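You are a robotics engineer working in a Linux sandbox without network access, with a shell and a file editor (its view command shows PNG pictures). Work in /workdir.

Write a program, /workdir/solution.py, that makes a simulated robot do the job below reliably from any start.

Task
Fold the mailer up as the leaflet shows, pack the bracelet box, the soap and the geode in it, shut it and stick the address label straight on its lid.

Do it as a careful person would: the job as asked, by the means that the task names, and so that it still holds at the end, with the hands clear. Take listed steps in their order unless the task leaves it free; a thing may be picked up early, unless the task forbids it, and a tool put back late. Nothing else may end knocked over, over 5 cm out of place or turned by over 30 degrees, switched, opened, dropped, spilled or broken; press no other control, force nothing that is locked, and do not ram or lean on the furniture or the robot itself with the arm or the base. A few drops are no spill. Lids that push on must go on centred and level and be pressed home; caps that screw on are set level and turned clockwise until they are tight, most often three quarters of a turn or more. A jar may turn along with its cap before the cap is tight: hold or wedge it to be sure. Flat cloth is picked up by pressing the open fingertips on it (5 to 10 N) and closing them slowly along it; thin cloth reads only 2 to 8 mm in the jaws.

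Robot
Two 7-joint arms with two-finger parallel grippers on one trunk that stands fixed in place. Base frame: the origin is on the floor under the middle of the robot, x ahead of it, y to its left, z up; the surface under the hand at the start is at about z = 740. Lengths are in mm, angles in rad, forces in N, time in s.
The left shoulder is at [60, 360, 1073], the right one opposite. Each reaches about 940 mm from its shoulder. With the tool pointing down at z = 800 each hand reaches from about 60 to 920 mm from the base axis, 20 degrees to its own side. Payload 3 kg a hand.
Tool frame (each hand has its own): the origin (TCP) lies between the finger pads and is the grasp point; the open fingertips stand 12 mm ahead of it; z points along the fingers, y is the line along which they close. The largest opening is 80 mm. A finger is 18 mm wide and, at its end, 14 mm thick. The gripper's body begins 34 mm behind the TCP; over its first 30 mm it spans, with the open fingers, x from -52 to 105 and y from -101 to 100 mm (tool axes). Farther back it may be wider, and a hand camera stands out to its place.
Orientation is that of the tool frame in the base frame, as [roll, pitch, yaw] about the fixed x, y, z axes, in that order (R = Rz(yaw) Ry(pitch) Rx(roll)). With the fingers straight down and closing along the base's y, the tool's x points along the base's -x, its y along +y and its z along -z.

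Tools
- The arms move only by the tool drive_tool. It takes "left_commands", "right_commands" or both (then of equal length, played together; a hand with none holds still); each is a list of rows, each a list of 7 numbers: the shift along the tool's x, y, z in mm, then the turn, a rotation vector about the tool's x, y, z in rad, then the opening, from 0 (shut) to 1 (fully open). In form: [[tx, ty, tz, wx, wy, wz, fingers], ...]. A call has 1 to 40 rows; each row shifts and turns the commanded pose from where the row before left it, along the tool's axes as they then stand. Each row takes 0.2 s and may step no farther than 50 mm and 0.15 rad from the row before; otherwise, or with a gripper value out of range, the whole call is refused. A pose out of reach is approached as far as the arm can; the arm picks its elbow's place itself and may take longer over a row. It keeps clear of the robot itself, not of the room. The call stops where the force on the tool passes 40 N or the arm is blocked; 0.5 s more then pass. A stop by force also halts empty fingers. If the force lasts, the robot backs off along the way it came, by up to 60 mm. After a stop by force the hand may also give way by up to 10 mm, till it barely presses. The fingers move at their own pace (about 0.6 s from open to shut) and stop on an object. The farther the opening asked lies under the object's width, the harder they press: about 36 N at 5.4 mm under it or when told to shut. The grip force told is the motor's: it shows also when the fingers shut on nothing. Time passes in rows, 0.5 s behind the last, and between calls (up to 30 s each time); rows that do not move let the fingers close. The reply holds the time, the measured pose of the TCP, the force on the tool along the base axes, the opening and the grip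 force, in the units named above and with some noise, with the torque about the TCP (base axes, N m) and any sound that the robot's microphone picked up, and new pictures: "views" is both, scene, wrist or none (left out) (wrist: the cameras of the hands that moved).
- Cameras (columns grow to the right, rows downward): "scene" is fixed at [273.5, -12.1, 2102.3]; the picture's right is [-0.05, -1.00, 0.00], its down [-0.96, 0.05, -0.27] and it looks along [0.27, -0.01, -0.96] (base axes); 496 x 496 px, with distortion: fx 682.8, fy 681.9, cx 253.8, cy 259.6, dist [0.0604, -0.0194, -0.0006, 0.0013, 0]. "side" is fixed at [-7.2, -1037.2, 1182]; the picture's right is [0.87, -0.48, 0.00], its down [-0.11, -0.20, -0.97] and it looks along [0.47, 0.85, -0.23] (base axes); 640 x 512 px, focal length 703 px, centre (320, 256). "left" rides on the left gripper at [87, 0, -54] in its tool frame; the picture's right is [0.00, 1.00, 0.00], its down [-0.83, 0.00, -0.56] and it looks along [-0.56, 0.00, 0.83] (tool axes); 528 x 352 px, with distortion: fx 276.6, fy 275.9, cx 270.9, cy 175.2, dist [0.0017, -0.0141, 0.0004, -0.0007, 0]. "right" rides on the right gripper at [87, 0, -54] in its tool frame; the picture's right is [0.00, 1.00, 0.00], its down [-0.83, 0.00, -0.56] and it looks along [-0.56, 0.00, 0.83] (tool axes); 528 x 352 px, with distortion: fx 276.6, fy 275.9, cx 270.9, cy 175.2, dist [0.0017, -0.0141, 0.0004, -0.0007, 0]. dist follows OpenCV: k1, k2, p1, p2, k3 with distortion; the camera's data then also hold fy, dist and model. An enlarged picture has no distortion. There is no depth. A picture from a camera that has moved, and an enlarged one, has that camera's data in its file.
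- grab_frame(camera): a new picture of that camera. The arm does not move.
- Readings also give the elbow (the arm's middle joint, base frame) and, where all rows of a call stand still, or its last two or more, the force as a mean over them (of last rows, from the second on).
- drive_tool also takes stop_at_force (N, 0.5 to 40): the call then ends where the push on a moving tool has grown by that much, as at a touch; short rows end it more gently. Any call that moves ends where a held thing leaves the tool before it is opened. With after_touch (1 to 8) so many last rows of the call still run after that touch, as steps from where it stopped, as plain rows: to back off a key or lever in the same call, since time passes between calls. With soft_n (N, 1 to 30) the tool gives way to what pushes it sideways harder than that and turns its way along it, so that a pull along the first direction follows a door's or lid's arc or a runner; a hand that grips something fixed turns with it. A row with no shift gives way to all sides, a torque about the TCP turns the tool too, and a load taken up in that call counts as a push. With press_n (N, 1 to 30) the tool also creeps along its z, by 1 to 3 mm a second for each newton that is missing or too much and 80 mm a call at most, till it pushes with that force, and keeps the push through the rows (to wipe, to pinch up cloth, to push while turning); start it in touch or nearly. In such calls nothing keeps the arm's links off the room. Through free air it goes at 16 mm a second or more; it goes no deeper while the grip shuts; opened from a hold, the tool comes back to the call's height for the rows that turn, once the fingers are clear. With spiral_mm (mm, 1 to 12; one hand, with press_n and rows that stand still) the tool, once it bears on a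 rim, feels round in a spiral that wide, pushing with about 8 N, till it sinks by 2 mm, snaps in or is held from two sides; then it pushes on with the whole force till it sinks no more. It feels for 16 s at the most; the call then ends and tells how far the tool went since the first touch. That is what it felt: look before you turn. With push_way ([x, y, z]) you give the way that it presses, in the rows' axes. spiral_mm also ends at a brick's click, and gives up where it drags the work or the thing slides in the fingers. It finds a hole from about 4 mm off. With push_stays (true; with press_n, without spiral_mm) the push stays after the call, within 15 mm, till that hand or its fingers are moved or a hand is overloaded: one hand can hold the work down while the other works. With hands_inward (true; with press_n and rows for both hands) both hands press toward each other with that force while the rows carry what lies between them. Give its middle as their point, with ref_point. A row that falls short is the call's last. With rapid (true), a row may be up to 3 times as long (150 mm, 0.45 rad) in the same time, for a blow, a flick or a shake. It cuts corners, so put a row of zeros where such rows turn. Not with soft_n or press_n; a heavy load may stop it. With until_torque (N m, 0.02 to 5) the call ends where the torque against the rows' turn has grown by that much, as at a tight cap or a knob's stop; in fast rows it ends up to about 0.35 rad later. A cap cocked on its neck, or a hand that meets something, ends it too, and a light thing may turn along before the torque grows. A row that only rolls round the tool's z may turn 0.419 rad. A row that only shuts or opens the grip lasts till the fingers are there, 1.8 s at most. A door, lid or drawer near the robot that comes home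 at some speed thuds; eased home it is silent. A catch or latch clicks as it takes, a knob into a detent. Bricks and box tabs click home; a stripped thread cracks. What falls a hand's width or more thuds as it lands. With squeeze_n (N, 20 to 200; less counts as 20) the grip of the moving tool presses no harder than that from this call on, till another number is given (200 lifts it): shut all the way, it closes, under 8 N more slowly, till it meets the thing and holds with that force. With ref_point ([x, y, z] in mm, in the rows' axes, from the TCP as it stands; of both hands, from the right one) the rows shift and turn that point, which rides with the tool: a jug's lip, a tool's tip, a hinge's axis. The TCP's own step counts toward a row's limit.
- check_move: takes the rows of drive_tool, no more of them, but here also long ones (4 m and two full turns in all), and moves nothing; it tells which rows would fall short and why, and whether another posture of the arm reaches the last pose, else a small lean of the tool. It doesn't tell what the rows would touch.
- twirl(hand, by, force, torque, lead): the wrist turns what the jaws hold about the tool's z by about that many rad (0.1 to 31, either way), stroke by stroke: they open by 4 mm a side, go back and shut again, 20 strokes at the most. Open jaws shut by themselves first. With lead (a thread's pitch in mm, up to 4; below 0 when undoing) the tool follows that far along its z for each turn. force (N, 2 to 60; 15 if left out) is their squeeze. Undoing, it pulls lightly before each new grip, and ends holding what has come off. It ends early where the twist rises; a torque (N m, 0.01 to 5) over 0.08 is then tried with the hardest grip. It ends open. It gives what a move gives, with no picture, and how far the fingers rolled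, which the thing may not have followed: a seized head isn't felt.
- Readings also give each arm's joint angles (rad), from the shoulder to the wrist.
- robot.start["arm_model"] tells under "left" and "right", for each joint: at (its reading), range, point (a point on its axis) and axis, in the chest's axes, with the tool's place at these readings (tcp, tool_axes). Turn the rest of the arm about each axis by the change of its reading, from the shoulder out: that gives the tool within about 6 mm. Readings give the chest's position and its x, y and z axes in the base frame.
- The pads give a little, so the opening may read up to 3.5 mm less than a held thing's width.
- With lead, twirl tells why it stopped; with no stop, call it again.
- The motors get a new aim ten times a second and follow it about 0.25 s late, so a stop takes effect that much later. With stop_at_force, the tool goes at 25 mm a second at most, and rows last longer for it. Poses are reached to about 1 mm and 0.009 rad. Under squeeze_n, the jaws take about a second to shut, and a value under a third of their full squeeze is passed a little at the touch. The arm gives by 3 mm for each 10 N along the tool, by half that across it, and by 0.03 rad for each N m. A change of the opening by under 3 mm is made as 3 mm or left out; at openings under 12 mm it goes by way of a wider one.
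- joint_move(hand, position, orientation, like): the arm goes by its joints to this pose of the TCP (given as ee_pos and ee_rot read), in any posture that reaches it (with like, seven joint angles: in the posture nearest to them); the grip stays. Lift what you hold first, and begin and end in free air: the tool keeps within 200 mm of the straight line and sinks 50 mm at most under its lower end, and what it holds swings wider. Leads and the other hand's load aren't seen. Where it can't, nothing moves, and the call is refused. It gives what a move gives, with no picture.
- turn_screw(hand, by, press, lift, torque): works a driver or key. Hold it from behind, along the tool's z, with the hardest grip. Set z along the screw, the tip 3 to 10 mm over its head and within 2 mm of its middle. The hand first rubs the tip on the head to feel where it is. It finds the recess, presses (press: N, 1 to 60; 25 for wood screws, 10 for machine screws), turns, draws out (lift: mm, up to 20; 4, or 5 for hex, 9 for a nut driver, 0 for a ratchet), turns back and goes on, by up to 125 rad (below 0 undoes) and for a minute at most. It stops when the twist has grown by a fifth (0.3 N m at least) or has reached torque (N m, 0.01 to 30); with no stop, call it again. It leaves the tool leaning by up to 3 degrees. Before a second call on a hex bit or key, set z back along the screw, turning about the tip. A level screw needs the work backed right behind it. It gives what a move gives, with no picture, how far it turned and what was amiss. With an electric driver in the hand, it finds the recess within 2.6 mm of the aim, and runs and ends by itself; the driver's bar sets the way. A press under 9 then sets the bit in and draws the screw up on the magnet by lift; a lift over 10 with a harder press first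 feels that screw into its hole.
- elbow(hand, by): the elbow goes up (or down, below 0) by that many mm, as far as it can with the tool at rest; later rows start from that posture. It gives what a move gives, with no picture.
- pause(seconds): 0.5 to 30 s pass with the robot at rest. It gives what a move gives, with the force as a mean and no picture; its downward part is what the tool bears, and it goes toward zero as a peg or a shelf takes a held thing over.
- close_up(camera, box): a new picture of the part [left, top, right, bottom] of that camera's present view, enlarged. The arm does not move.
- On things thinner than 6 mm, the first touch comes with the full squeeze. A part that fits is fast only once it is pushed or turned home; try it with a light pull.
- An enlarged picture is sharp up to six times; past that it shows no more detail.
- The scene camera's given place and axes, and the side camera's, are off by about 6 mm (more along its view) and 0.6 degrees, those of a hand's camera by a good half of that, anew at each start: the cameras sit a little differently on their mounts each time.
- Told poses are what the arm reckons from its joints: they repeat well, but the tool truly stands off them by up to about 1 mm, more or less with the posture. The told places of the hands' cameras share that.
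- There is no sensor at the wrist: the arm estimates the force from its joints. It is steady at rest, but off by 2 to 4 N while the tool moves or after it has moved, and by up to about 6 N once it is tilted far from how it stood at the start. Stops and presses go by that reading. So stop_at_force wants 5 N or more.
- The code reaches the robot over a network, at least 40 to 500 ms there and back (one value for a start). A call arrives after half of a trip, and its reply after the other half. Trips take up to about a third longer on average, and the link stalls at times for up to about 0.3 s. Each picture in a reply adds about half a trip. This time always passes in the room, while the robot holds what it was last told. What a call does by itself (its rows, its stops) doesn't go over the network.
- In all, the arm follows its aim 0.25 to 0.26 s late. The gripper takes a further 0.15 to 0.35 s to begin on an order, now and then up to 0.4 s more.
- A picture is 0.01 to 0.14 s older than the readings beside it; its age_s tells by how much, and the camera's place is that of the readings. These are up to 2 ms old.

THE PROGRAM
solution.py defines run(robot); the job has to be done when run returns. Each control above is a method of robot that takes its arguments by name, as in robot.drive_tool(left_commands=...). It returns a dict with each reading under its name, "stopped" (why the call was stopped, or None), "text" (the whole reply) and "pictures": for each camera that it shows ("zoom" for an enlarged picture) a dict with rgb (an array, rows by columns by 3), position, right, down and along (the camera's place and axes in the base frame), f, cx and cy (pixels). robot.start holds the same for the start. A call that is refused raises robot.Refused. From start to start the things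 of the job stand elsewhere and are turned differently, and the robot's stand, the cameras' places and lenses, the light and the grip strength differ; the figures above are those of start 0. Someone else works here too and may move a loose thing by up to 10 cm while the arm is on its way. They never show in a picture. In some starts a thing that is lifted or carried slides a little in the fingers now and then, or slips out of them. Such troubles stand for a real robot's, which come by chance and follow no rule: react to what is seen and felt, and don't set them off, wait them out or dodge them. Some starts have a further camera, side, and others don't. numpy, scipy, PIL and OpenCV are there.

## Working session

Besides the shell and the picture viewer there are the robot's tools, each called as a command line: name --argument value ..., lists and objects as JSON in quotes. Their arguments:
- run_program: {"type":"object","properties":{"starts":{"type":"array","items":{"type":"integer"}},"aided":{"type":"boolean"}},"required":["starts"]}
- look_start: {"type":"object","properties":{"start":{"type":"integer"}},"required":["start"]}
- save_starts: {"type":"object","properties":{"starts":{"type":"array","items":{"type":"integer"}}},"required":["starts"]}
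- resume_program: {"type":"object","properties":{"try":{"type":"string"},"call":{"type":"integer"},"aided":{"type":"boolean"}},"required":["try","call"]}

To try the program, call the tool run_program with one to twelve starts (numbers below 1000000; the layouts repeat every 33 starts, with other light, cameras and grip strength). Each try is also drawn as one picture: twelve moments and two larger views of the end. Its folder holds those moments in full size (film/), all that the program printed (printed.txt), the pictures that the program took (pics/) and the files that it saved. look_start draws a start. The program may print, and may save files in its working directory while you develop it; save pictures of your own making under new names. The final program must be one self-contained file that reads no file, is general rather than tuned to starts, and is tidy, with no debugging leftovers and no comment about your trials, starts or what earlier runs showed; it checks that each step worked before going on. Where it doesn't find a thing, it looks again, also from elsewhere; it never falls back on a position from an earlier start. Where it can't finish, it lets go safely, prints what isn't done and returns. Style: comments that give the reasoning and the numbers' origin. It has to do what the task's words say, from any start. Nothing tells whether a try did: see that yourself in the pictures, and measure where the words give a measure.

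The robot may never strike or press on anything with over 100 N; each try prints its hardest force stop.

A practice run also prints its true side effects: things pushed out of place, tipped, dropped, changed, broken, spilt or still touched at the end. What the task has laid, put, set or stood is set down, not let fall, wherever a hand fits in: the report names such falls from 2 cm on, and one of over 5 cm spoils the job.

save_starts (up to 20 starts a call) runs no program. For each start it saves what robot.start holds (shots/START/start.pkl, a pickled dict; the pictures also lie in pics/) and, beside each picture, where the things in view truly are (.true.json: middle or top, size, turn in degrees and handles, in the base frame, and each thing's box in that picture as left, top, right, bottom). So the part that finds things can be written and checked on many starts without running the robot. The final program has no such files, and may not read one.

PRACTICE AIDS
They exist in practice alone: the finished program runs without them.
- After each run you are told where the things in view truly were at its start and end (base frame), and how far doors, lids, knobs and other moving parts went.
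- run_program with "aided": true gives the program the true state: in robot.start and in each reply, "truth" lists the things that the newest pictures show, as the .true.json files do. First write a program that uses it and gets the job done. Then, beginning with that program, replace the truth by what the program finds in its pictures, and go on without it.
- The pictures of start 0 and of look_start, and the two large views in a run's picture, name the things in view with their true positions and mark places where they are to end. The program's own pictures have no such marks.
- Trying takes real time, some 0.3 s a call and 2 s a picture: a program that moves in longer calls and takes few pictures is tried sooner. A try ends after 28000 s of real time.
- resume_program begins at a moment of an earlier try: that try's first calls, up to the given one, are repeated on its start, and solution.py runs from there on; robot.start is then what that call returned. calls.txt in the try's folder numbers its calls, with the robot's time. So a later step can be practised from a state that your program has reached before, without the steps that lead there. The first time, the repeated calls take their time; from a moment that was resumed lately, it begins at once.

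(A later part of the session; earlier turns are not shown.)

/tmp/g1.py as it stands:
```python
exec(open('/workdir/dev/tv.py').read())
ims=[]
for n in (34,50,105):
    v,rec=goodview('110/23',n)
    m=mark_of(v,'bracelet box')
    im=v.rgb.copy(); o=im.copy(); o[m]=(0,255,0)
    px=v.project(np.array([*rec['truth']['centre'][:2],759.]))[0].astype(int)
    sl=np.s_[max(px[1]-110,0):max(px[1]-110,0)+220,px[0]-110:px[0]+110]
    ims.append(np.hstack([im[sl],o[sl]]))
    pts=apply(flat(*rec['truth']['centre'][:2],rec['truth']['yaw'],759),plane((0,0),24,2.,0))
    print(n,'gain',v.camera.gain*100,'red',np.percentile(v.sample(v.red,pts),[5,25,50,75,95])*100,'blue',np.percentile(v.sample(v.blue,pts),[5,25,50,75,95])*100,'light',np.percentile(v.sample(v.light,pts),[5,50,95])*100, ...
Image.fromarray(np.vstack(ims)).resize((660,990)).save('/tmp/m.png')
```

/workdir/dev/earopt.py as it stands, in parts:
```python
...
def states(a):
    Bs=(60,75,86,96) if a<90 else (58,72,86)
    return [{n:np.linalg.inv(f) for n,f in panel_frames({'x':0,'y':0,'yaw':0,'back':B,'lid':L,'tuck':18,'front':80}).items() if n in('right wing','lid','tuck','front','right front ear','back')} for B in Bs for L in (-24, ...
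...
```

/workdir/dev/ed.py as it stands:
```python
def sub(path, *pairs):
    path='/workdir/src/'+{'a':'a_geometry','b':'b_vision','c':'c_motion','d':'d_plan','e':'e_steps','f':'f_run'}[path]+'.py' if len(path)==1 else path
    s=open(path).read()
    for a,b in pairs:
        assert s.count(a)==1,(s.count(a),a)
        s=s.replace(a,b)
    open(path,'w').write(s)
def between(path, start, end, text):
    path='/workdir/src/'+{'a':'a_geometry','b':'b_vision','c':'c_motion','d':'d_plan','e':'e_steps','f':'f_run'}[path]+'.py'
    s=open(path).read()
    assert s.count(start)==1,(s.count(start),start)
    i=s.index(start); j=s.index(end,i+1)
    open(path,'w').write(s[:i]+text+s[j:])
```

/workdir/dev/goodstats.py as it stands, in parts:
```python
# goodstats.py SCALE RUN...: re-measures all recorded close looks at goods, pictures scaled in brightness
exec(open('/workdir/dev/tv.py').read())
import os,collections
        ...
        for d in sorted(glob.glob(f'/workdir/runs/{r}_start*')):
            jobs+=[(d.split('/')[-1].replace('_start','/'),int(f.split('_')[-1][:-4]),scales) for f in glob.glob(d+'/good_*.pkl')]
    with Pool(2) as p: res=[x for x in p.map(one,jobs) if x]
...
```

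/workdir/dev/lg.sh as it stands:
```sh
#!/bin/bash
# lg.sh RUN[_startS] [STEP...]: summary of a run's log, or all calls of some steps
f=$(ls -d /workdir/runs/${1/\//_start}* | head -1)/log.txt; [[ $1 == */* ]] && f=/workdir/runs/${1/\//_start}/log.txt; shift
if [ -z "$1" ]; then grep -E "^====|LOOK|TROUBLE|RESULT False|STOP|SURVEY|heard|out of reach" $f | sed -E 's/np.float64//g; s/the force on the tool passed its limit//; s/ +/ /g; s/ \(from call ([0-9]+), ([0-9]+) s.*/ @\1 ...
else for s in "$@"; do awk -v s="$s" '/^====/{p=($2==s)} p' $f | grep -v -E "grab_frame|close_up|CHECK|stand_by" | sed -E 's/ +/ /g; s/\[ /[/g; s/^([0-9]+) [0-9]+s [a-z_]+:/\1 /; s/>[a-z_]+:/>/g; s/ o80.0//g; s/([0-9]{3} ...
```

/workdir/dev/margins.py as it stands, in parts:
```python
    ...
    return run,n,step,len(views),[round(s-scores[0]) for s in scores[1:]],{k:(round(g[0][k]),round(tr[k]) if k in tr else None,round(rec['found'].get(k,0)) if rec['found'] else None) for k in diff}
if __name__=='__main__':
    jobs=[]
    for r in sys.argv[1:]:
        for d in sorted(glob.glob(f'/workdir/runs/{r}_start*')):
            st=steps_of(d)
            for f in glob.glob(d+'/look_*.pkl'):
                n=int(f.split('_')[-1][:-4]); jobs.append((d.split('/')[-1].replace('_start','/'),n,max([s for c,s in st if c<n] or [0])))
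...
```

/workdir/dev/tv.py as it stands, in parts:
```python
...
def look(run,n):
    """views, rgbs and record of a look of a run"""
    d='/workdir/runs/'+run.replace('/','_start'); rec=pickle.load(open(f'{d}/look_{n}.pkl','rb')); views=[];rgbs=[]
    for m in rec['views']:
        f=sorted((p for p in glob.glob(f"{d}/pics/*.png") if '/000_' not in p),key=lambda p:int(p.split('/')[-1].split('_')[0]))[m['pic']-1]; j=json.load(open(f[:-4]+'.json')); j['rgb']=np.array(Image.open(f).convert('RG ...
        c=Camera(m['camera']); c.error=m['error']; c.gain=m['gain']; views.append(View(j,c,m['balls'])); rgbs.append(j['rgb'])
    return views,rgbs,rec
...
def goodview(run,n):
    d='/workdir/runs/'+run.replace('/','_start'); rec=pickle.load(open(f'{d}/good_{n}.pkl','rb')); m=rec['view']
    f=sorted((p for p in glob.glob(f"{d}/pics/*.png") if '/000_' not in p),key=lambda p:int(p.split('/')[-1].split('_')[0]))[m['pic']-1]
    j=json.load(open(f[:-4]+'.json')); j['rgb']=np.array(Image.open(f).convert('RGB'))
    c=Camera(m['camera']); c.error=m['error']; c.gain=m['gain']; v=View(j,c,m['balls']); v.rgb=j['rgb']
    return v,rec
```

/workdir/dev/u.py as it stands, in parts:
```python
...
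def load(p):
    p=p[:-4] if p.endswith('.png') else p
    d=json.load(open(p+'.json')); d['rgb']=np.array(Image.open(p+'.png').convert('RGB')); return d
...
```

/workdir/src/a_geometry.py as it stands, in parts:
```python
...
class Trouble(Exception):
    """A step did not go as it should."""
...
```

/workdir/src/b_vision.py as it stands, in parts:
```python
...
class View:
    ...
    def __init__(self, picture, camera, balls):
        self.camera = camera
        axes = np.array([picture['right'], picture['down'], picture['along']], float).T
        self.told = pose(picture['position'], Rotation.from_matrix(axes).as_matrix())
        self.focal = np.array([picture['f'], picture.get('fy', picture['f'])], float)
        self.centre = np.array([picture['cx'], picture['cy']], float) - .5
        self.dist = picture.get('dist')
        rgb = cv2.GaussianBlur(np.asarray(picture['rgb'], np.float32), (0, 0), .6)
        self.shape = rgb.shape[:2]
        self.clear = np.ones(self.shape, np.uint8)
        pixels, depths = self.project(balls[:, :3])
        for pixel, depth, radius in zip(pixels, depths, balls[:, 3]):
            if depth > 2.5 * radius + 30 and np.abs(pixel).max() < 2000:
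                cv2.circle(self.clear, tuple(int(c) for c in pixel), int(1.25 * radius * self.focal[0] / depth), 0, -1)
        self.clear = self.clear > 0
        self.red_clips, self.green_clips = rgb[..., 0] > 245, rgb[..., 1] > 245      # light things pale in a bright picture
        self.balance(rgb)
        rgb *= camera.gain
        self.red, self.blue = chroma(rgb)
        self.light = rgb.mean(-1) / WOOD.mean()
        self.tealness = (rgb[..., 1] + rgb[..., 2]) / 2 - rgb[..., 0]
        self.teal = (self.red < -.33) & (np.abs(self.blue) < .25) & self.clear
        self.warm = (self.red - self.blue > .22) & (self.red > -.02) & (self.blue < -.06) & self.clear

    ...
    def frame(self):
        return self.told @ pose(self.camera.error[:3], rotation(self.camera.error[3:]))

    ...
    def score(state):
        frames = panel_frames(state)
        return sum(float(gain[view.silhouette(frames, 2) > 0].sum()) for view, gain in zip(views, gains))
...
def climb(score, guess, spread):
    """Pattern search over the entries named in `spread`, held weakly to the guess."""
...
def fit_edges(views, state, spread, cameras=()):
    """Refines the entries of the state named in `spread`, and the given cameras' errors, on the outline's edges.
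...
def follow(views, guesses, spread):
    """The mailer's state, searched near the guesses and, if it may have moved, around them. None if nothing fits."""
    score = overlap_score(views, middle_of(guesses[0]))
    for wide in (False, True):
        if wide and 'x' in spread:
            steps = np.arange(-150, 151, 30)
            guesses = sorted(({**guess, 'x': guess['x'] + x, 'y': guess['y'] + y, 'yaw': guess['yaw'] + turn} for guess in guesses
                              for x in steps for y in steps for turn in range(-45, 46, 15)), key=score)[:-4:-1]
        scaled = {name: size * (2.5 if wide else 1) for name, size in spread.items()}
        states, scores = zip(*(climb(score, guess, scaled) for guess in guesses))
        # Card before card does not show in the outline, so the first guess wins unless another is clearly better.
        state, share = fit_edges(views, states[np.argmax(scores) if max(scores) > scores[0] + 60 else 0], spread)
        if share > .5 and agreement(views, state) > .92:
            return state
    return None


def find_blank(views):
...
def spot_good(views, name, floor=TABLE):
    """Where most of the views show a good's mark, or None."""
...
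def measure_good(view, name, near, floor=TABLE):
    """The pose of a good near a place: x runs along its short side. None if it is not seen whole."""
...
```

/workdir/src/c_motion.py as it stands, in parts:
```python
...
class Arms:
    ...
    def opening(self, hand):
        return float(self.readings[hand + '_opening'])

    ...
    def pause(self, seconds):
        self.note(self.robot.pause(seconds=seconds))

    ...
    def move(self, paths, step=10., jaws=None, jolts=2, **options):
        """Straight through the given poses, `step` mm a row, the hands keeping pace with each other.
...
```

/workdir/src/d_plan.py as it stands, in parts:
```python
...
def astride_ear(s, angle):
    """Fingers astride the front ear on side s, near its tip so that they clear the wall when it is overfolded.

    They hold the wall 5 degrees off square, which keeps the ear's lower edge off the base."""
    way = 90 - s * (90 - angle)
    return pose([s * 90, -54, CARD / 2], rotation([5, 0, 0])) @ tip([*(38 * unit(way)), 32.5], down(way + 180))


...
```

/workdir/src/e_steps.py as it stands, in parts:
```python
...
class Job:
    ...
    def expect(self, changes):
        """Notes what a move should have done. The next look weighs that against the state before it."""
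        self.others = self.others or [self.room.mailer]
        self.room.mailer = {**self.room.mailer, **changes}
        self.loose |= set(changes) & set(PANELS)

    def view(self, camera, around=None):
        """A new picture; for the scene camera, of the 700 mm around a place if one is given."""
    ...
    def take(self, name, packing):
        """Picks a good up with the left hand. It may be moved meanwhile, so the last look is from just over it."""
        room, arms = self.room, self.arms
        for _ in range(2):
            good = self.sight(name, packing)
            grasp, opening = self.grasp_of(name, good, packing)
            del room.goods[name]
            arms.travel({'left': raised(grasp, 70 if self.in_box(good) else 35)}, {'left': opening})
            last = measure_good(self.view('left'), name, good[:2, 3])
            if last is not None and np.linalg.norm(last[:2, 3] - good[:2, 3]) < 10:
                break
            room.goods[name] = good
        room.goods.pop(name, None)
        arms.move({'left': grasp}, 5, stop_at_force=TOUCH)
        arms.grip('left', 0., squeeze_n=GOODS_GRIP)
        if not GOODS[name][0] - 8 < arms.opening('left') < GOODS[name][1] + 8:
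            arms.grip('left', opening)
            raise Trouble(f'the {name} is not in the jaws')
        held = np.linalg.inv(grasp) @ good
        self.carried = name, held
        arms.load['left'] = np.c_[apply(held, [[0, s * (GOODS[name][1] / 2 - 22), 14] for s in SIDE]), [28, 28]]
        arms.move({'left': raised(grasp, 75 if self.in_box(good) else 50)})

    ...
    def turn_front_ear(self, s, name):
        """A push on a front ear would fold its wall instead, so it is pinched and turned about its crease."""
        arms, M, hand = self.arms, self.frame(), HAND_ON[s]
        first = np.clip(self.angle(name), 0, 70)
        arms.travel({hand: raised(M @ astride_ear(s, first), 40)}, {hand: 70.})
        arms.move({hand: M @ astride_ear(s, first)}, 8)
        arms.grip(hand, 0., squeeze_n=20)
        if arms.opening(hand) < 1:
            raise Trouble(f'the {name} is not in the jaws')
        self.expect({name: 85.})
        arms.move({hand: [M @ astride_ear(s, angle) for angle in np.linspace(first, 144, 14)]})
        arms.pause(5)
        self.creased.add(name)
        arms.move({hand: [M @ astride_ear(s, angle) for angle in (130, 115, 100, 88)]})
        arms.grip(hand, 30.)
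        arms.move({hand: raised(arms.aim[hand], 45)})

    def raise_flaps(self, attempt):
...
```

```bash
cd /workdir && sed -i "s/for n in (34,50,105):/for run,n in (('110\/20',35),('110\/20',41),('102\/14',77)):/; s/goodview('110\/23',n)/goodview(run,n)/; s/m=mark_of/m=top_of/" /tmp/g1.py && python3 /tmp/g1.py; W=150 dev/lg.sh 110/20 1 | head -12
```

```text
35 gain [120.4 120.  124.3] red [35.5 37.5 38.4 39.5 41.1] blue [ 6.7 11.1 12.3 13.  13.7] light [ 90.6 124.5 144.5] raw [157.8 107.  117.7]
41 gain [124.  123.8 128.8] red [35.1 37.3 38.3 39.4 41.6] blue [ 7.  11.4 12.6 13.3 14.1] light [ 89.3 125.  145.2] raw [153.8 104.5 114.2]
77 gain [78.1 79.8 82.8] red [25.1 28.1 31.4 34.8 37.8] blue [ 8.3 10.8 12.  12.4 13. ] light [101.5 135.  142.1] raw [254.  178.4 194.6]
==== 1 clear the ground (from call 29, 27 s, real 30 s)
31 1519>1461>1447 travel 6 |l [627 406 880.7] F[0 -1 2] o80.1 e-6
 GOOD bracelet box (array([628.7, 404.9]), 41) ([627.0, 408.0, 749.0], 41.0, 0)
34 1519>1464 travel 5 |l [628 405 796.4] F[-1 0 1] o80.1
 GOOD bracelet box None ([627.0, 408.0, 749.0], 41.0, 0)
37 1519>1461>1447 travel 7 |l [629 405 881.1] F[1 -2 1] o80.1 e-4
 GOOD bracelet box (array([628.2, 405.4]), 42) ([627.0, 408.0, 749.0], 41.0, 0)
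40 1519>1464 travel 5 |l [627 404 795.7] F[0 -2 4] o80.1
 GOOD bracelet box None ([627.0, 408.0, 749.0], 41.0, 0)
42 1519>1470 move 7 |l [628 405 761 ] F[0 -1 3] o80.1 e-6
43 1519>1471 grip 1 |l [628 405 761.1] F[0 -1 3] o54.6
44 1519>1478 move 5 |l [628 405 810.7] F[1 -2 0] o54.6
```

View /tmp/m.png

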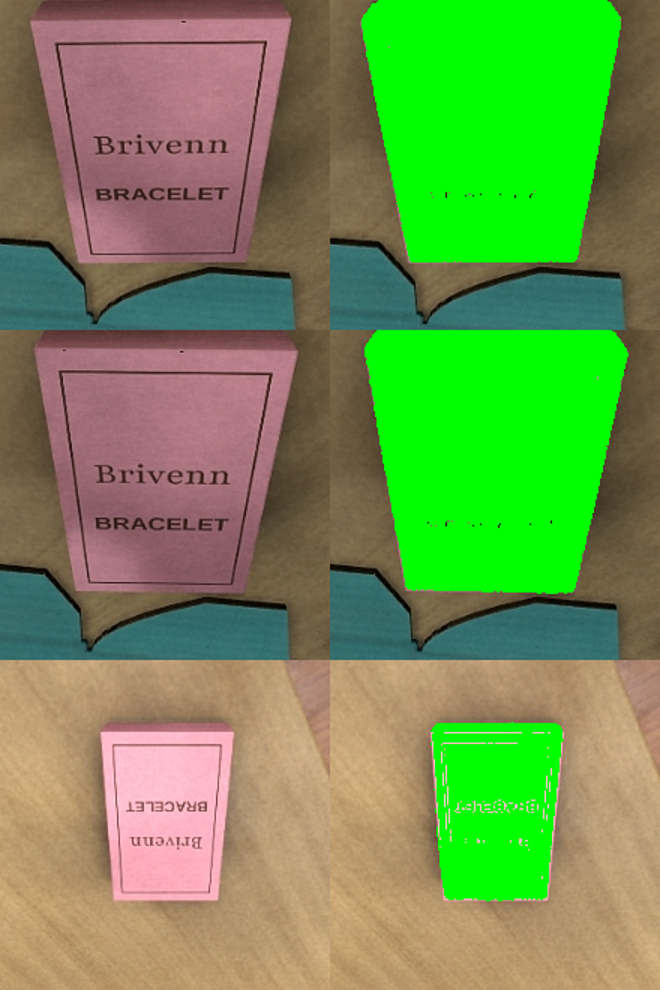

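```bash
cd /workdir && python3 - <<'EOF'
exec(open('/workdir/dev/ed.py').read())
sub('b',("""        self.red_clips, self.green_clips = rgb[..., 0] > 245, rgb[..., 1] > 245      # light things pale in a bright picture
""","""        self.red_clips = ndimage.maximum_filter(rgb[..., 0], 5) > 245       # in a bright picture, light things lose their tint
        self.green_clips = rgb[..., 1] > 245
"""))
EOF
python3 dev/goodstats.py 0,0.75,0.7,0.65 102 103 105 107 110; cat > /tmp/g2.py <<'EOF'
exec(open('/workdir/dev/tv.py').read())
for d in sorted(glob.glob('/workdir/runs/1[01][70]_start*')):
    run=d.split('/')[-1].replace('_start','/')
    for f in sorted(glob.glob(d+'/good_*.pkl')):
        n=int(f.split('_')[-1][:-4])
        try: v,rec=goodview(run,n)
        except Exception: continue
        if v.camera.name!='left' or v.frame()[2,3]>880 or not rec['truth']: continue
        p=spot_good([v],rec['name']); g=measure_good(v,rec['name'],rec['near'])
        t=np.array(rec['truth']['centre'][:2])
        print(run,n,rec['name'],'moved',np.round(np.linalg.norm(t-rec['near'])),'spot',None if p is None else np.round(np.linalg.norm(p-rec['near']),1),'measure',None if g is None else np.round(np.linalg.norm(g[:2,3]-rec['near']),1))
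EOF
python3 /tmp/g2.py
```

```text
304 mean gain pct [ 73.5  81.7 100.3 122.5 138.4] r/g [ 94.3 100.  106.4] b/g [ 91.2 101.5 111.1]
bracelet box  81 | 0.0: miss 4 max 5.0 | 0.75: miss 3 max 5.0 | 0.7: miss 3 max 5.1 | 0.65: miss 21 max 5.1
bracelet box in box 27 | 0.0: miss 0 max 4.1 | 0.75: miss 0 max 3.8 | 0.7: miss 0 max 4.0 | 0.65: miss 0 max 4.5
soap  62 | 0.0: miss 1 max 3.2 | 0.75: miss 1 max 3.2 | 0.7: miss 1 max 3.2 | 0.65: miss 2 max 3.1
soap in box 27 | 0.0: miss 0 max 2.9 | 0.75: miss 0 max 2.9 | 0.7: miss 0 max 2.9 | 0.65: miss 0 max 2.9
geode  80 | 0.0: miss 3 max 4.0 | 0.75: miss 3 max 4.0 | 0.7: miss 3 max 4.0 | 0.65: miss 3 max 4.0
geode in box 27 | 0.0: miss 0 max 4.4 | 0.75: miss 0 max 4.4 | 0.7: miss 0 max 5.1 | 0.65: miss 3 max 11.1
missed as recorded: Counter({('107/45', 'geode'): 3, ('107/45', 'bracelet box'): 2, ('110/20', 'bracelet box'): 2, ('107/45', 'soap'): 1})
107/45 48 bracelet box moved 3.0 spot 29.6 measure None
107/45 54 bracelet box moved 87.0 spot 76.5 measure None
107/45 71 geode moved 2.0 spot None measure None
110/20 35 bracelet box moved 4.0 spot 6.8 measure None
110/20 41 bracelet box moved 3.0 spot 5.5 measure None
110/20 55 geode moved 2.0 spot 3.0 measure 0.8
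110/20 69 soap moved 3.0 spot 2.3 measure 2.2
110/23 108 bracelet box moved 3.0 spot 6.9 measure 0.7
110/23 122 soap moved 1.0 spot 3.2 measure 0.2
110/23 136 geode moved 2.0 spot 3.7 measure 0.7
110/25 37 bracelet box moved 3.0 spot 6.5 measure 1.0
110/25 53 geode moved 2.0 spot 2.5 measure 3.2
110/25 68 soap moved 3.0 spot 2.3 measure 0.3
```

```bash
cd /workdir && python3 - <<'EOF'
exec(open('/workdir/dev/ed.py').read())
sub('e',("""            last = measure_good(self.view('left'), name, good[:2, 3])
            if last is not None and np.linalg.norm(last[:2, 3] - good[:2, 3]) < 10:
""","""            last = spot_good([self.view('left')], name)
            if last is not None and np.linalg.norm(last - good[:2, 3]) < 12:
"""),
('''        """A push on a front ear would fold its wall instead, so it is pinched and turned about its crease."""
''','''        """A push on a front ear would fold its wall instead, so it is pinched and turned about its crease.

        This ear hardly shows in the outline, so the jaws tell where it is: they catch it up to 45 degrees off their aim."""
'''),
("""        if arms.opening(hand) < 1:
            raise Trouble(f'the {name} is not in the jaws')
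        self.expect({name: 85.})
        arms.move({hand: [M @ astride_ear(s, angle) for angle in np.linspace(first, 144, 14)]})
        arms.pause(5)
        self.creased.add(name)
""","""        if arms.opening(hand) < 1:
            self.room.mailer[name] = 85. * (first < 35)
            raise Trouble(f'the {name} is not in the jaws')
        self.room.mailer[name] = 85.
        arms.move({hand: [M @ astride_ear(s, angle) for angle in np.linspace(first, 144, 14)]})
        arms.pause(5)
        if arms.opening(hand) < 1:
            raise Trouble(f'the {name} slid out of the jaws')
        self.creased.add(name)
"""))
sub('b',("""        states, scores = zip(*(climb(score, guess, scaled) for guess in guesses))
        # Card before card does not show in the outline, so the first guess wins unless another is clearly better.
        state, share = fit_edges(views, states[np.argmax(scores) if max(scores) > scores[0] + 60 else 0], spread)
""","""        states, scores = zip(*(climb(score, guess, scaled) for guess in guesses))
        # Card before card does not show in the outline, so the first guess wins unless another is clearly better
        # by the very folds in which the two differ.
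        best = states[np.argmax(scores)]
        first = {**best, **{name: states[0][name] for name in spread if abs(states[0][name] - best[name]) > 2 * spread[name]}}
        first = max(first, states[0], key=score)
        state, share = fit_edges(views, best if score(best) > score(first) + 60 else first, spread)
"""))
EOF
python3 /tmp/r1.py | grep found
cat > dev/refollow.py <<'EOF'
# refollow.py RUN...: repeats all recorded looks that had several guesses with the present code
exec(open('/workdir/dev/tv.py').read())
import os
from multiprocessing import Pool
def one(a):
    run,n=a
    rec=pickle.load(open(f"/workdir/runs/{run.replace('/','_start')}/look_{n}.pkl",'rb'))
    if len(rec['guesses'])<2 or len(rec['spread'])<4 and 'x' in rec['spread']: return None
    views,rgbs,rec=look(run,n); st=follow(views,rec['guesses'],rec['spread']); old=rec['found']; tr=rec['truth'] or {}
    if not st or not old: return (run,n,'none',bool(st),bool(old)) if bool(st)!=bool(old) else ()
    d={k:(round(old[k]),round(st[k]),round(tr[k]) if k in tr else None) for k in st if abs(st[k]-old[k])>8}
    return (run,n,d) if d else ()
if __name__=='__main__':
    jobs=[(d.split('/')[-1].replace('_start','/'),int(f.split('_')[-1][:-4])) for r in sys.argv[1:] for d in sorted(glob.glob(f'/workdir/runs/{r}_start*')) for f in glob.glob(d+'/look_*.pkl')]
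    with Pool(2) as p: res=[x for x in p.map(one,jobs) if x is not None]
    print(len(res),'looks; changed (old,new,true):'); [print(r) for r in res if r]
EOF
time python3 dev/refollow.py 102 103 105 110
```

```text
  found back=65 front=80 lid=-19 right back ear=82 right front ear=85 tuck=14 x=520 y=42 yaw=-90
  found back=67 front=81 lid=-21 right back ear=84 right front ear=87 tuck=16 x=468 y=92 yaw=-90
565 looks; changed (old,new,true):
('102/12', 461, {'left inner': (58, 90, 90), 'left top': (47, 90, 89)})
('103/35', 385, {'right inner': (58, 90, 94), 'right top': (47, 90, 85)})
('103/49', 608, {'left back ear': (85, 77, None)})
('103/49', 402, {'right inner': (58, 90, 90), 'right top': (47, 90, 89)})
real	2m52.891s
user	5m25.154s
sys	0m2.744s
```

```bash
cd /workdir && ls src dev && wc -l src/*.py
```

```text
dev:
after.sh
build.py
dry.py
dryall.sh
earopt.py
ed.py
el.py
final_v1.py
gaps1.py
gaps2.py
gaps3.py
geo.py
goodstats.py
homes.py
lay.py
lg.sh
lib0.py
man.py
margins.py
mont.py
old
places.py
plan_test.py
refollow.py
slid.py
sq.sh
tr.sh
tv.py
u.py
wound.py
x1.py
x2.py
x20.py
x21.py
x3.py
x4.py
x5.py
z_dev.py

src:
a_geometry.py
b_vision.py
c_motion.py
d_plan.py
e_steps.py
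f_run.py
   201 src/a_geometry.py
   361 src/b_vision.py
   452 src/c_motion.py
   266 src/d_plan.py
   891 src/e_steps.py
    10 src/f_run.py
  2181 total
```

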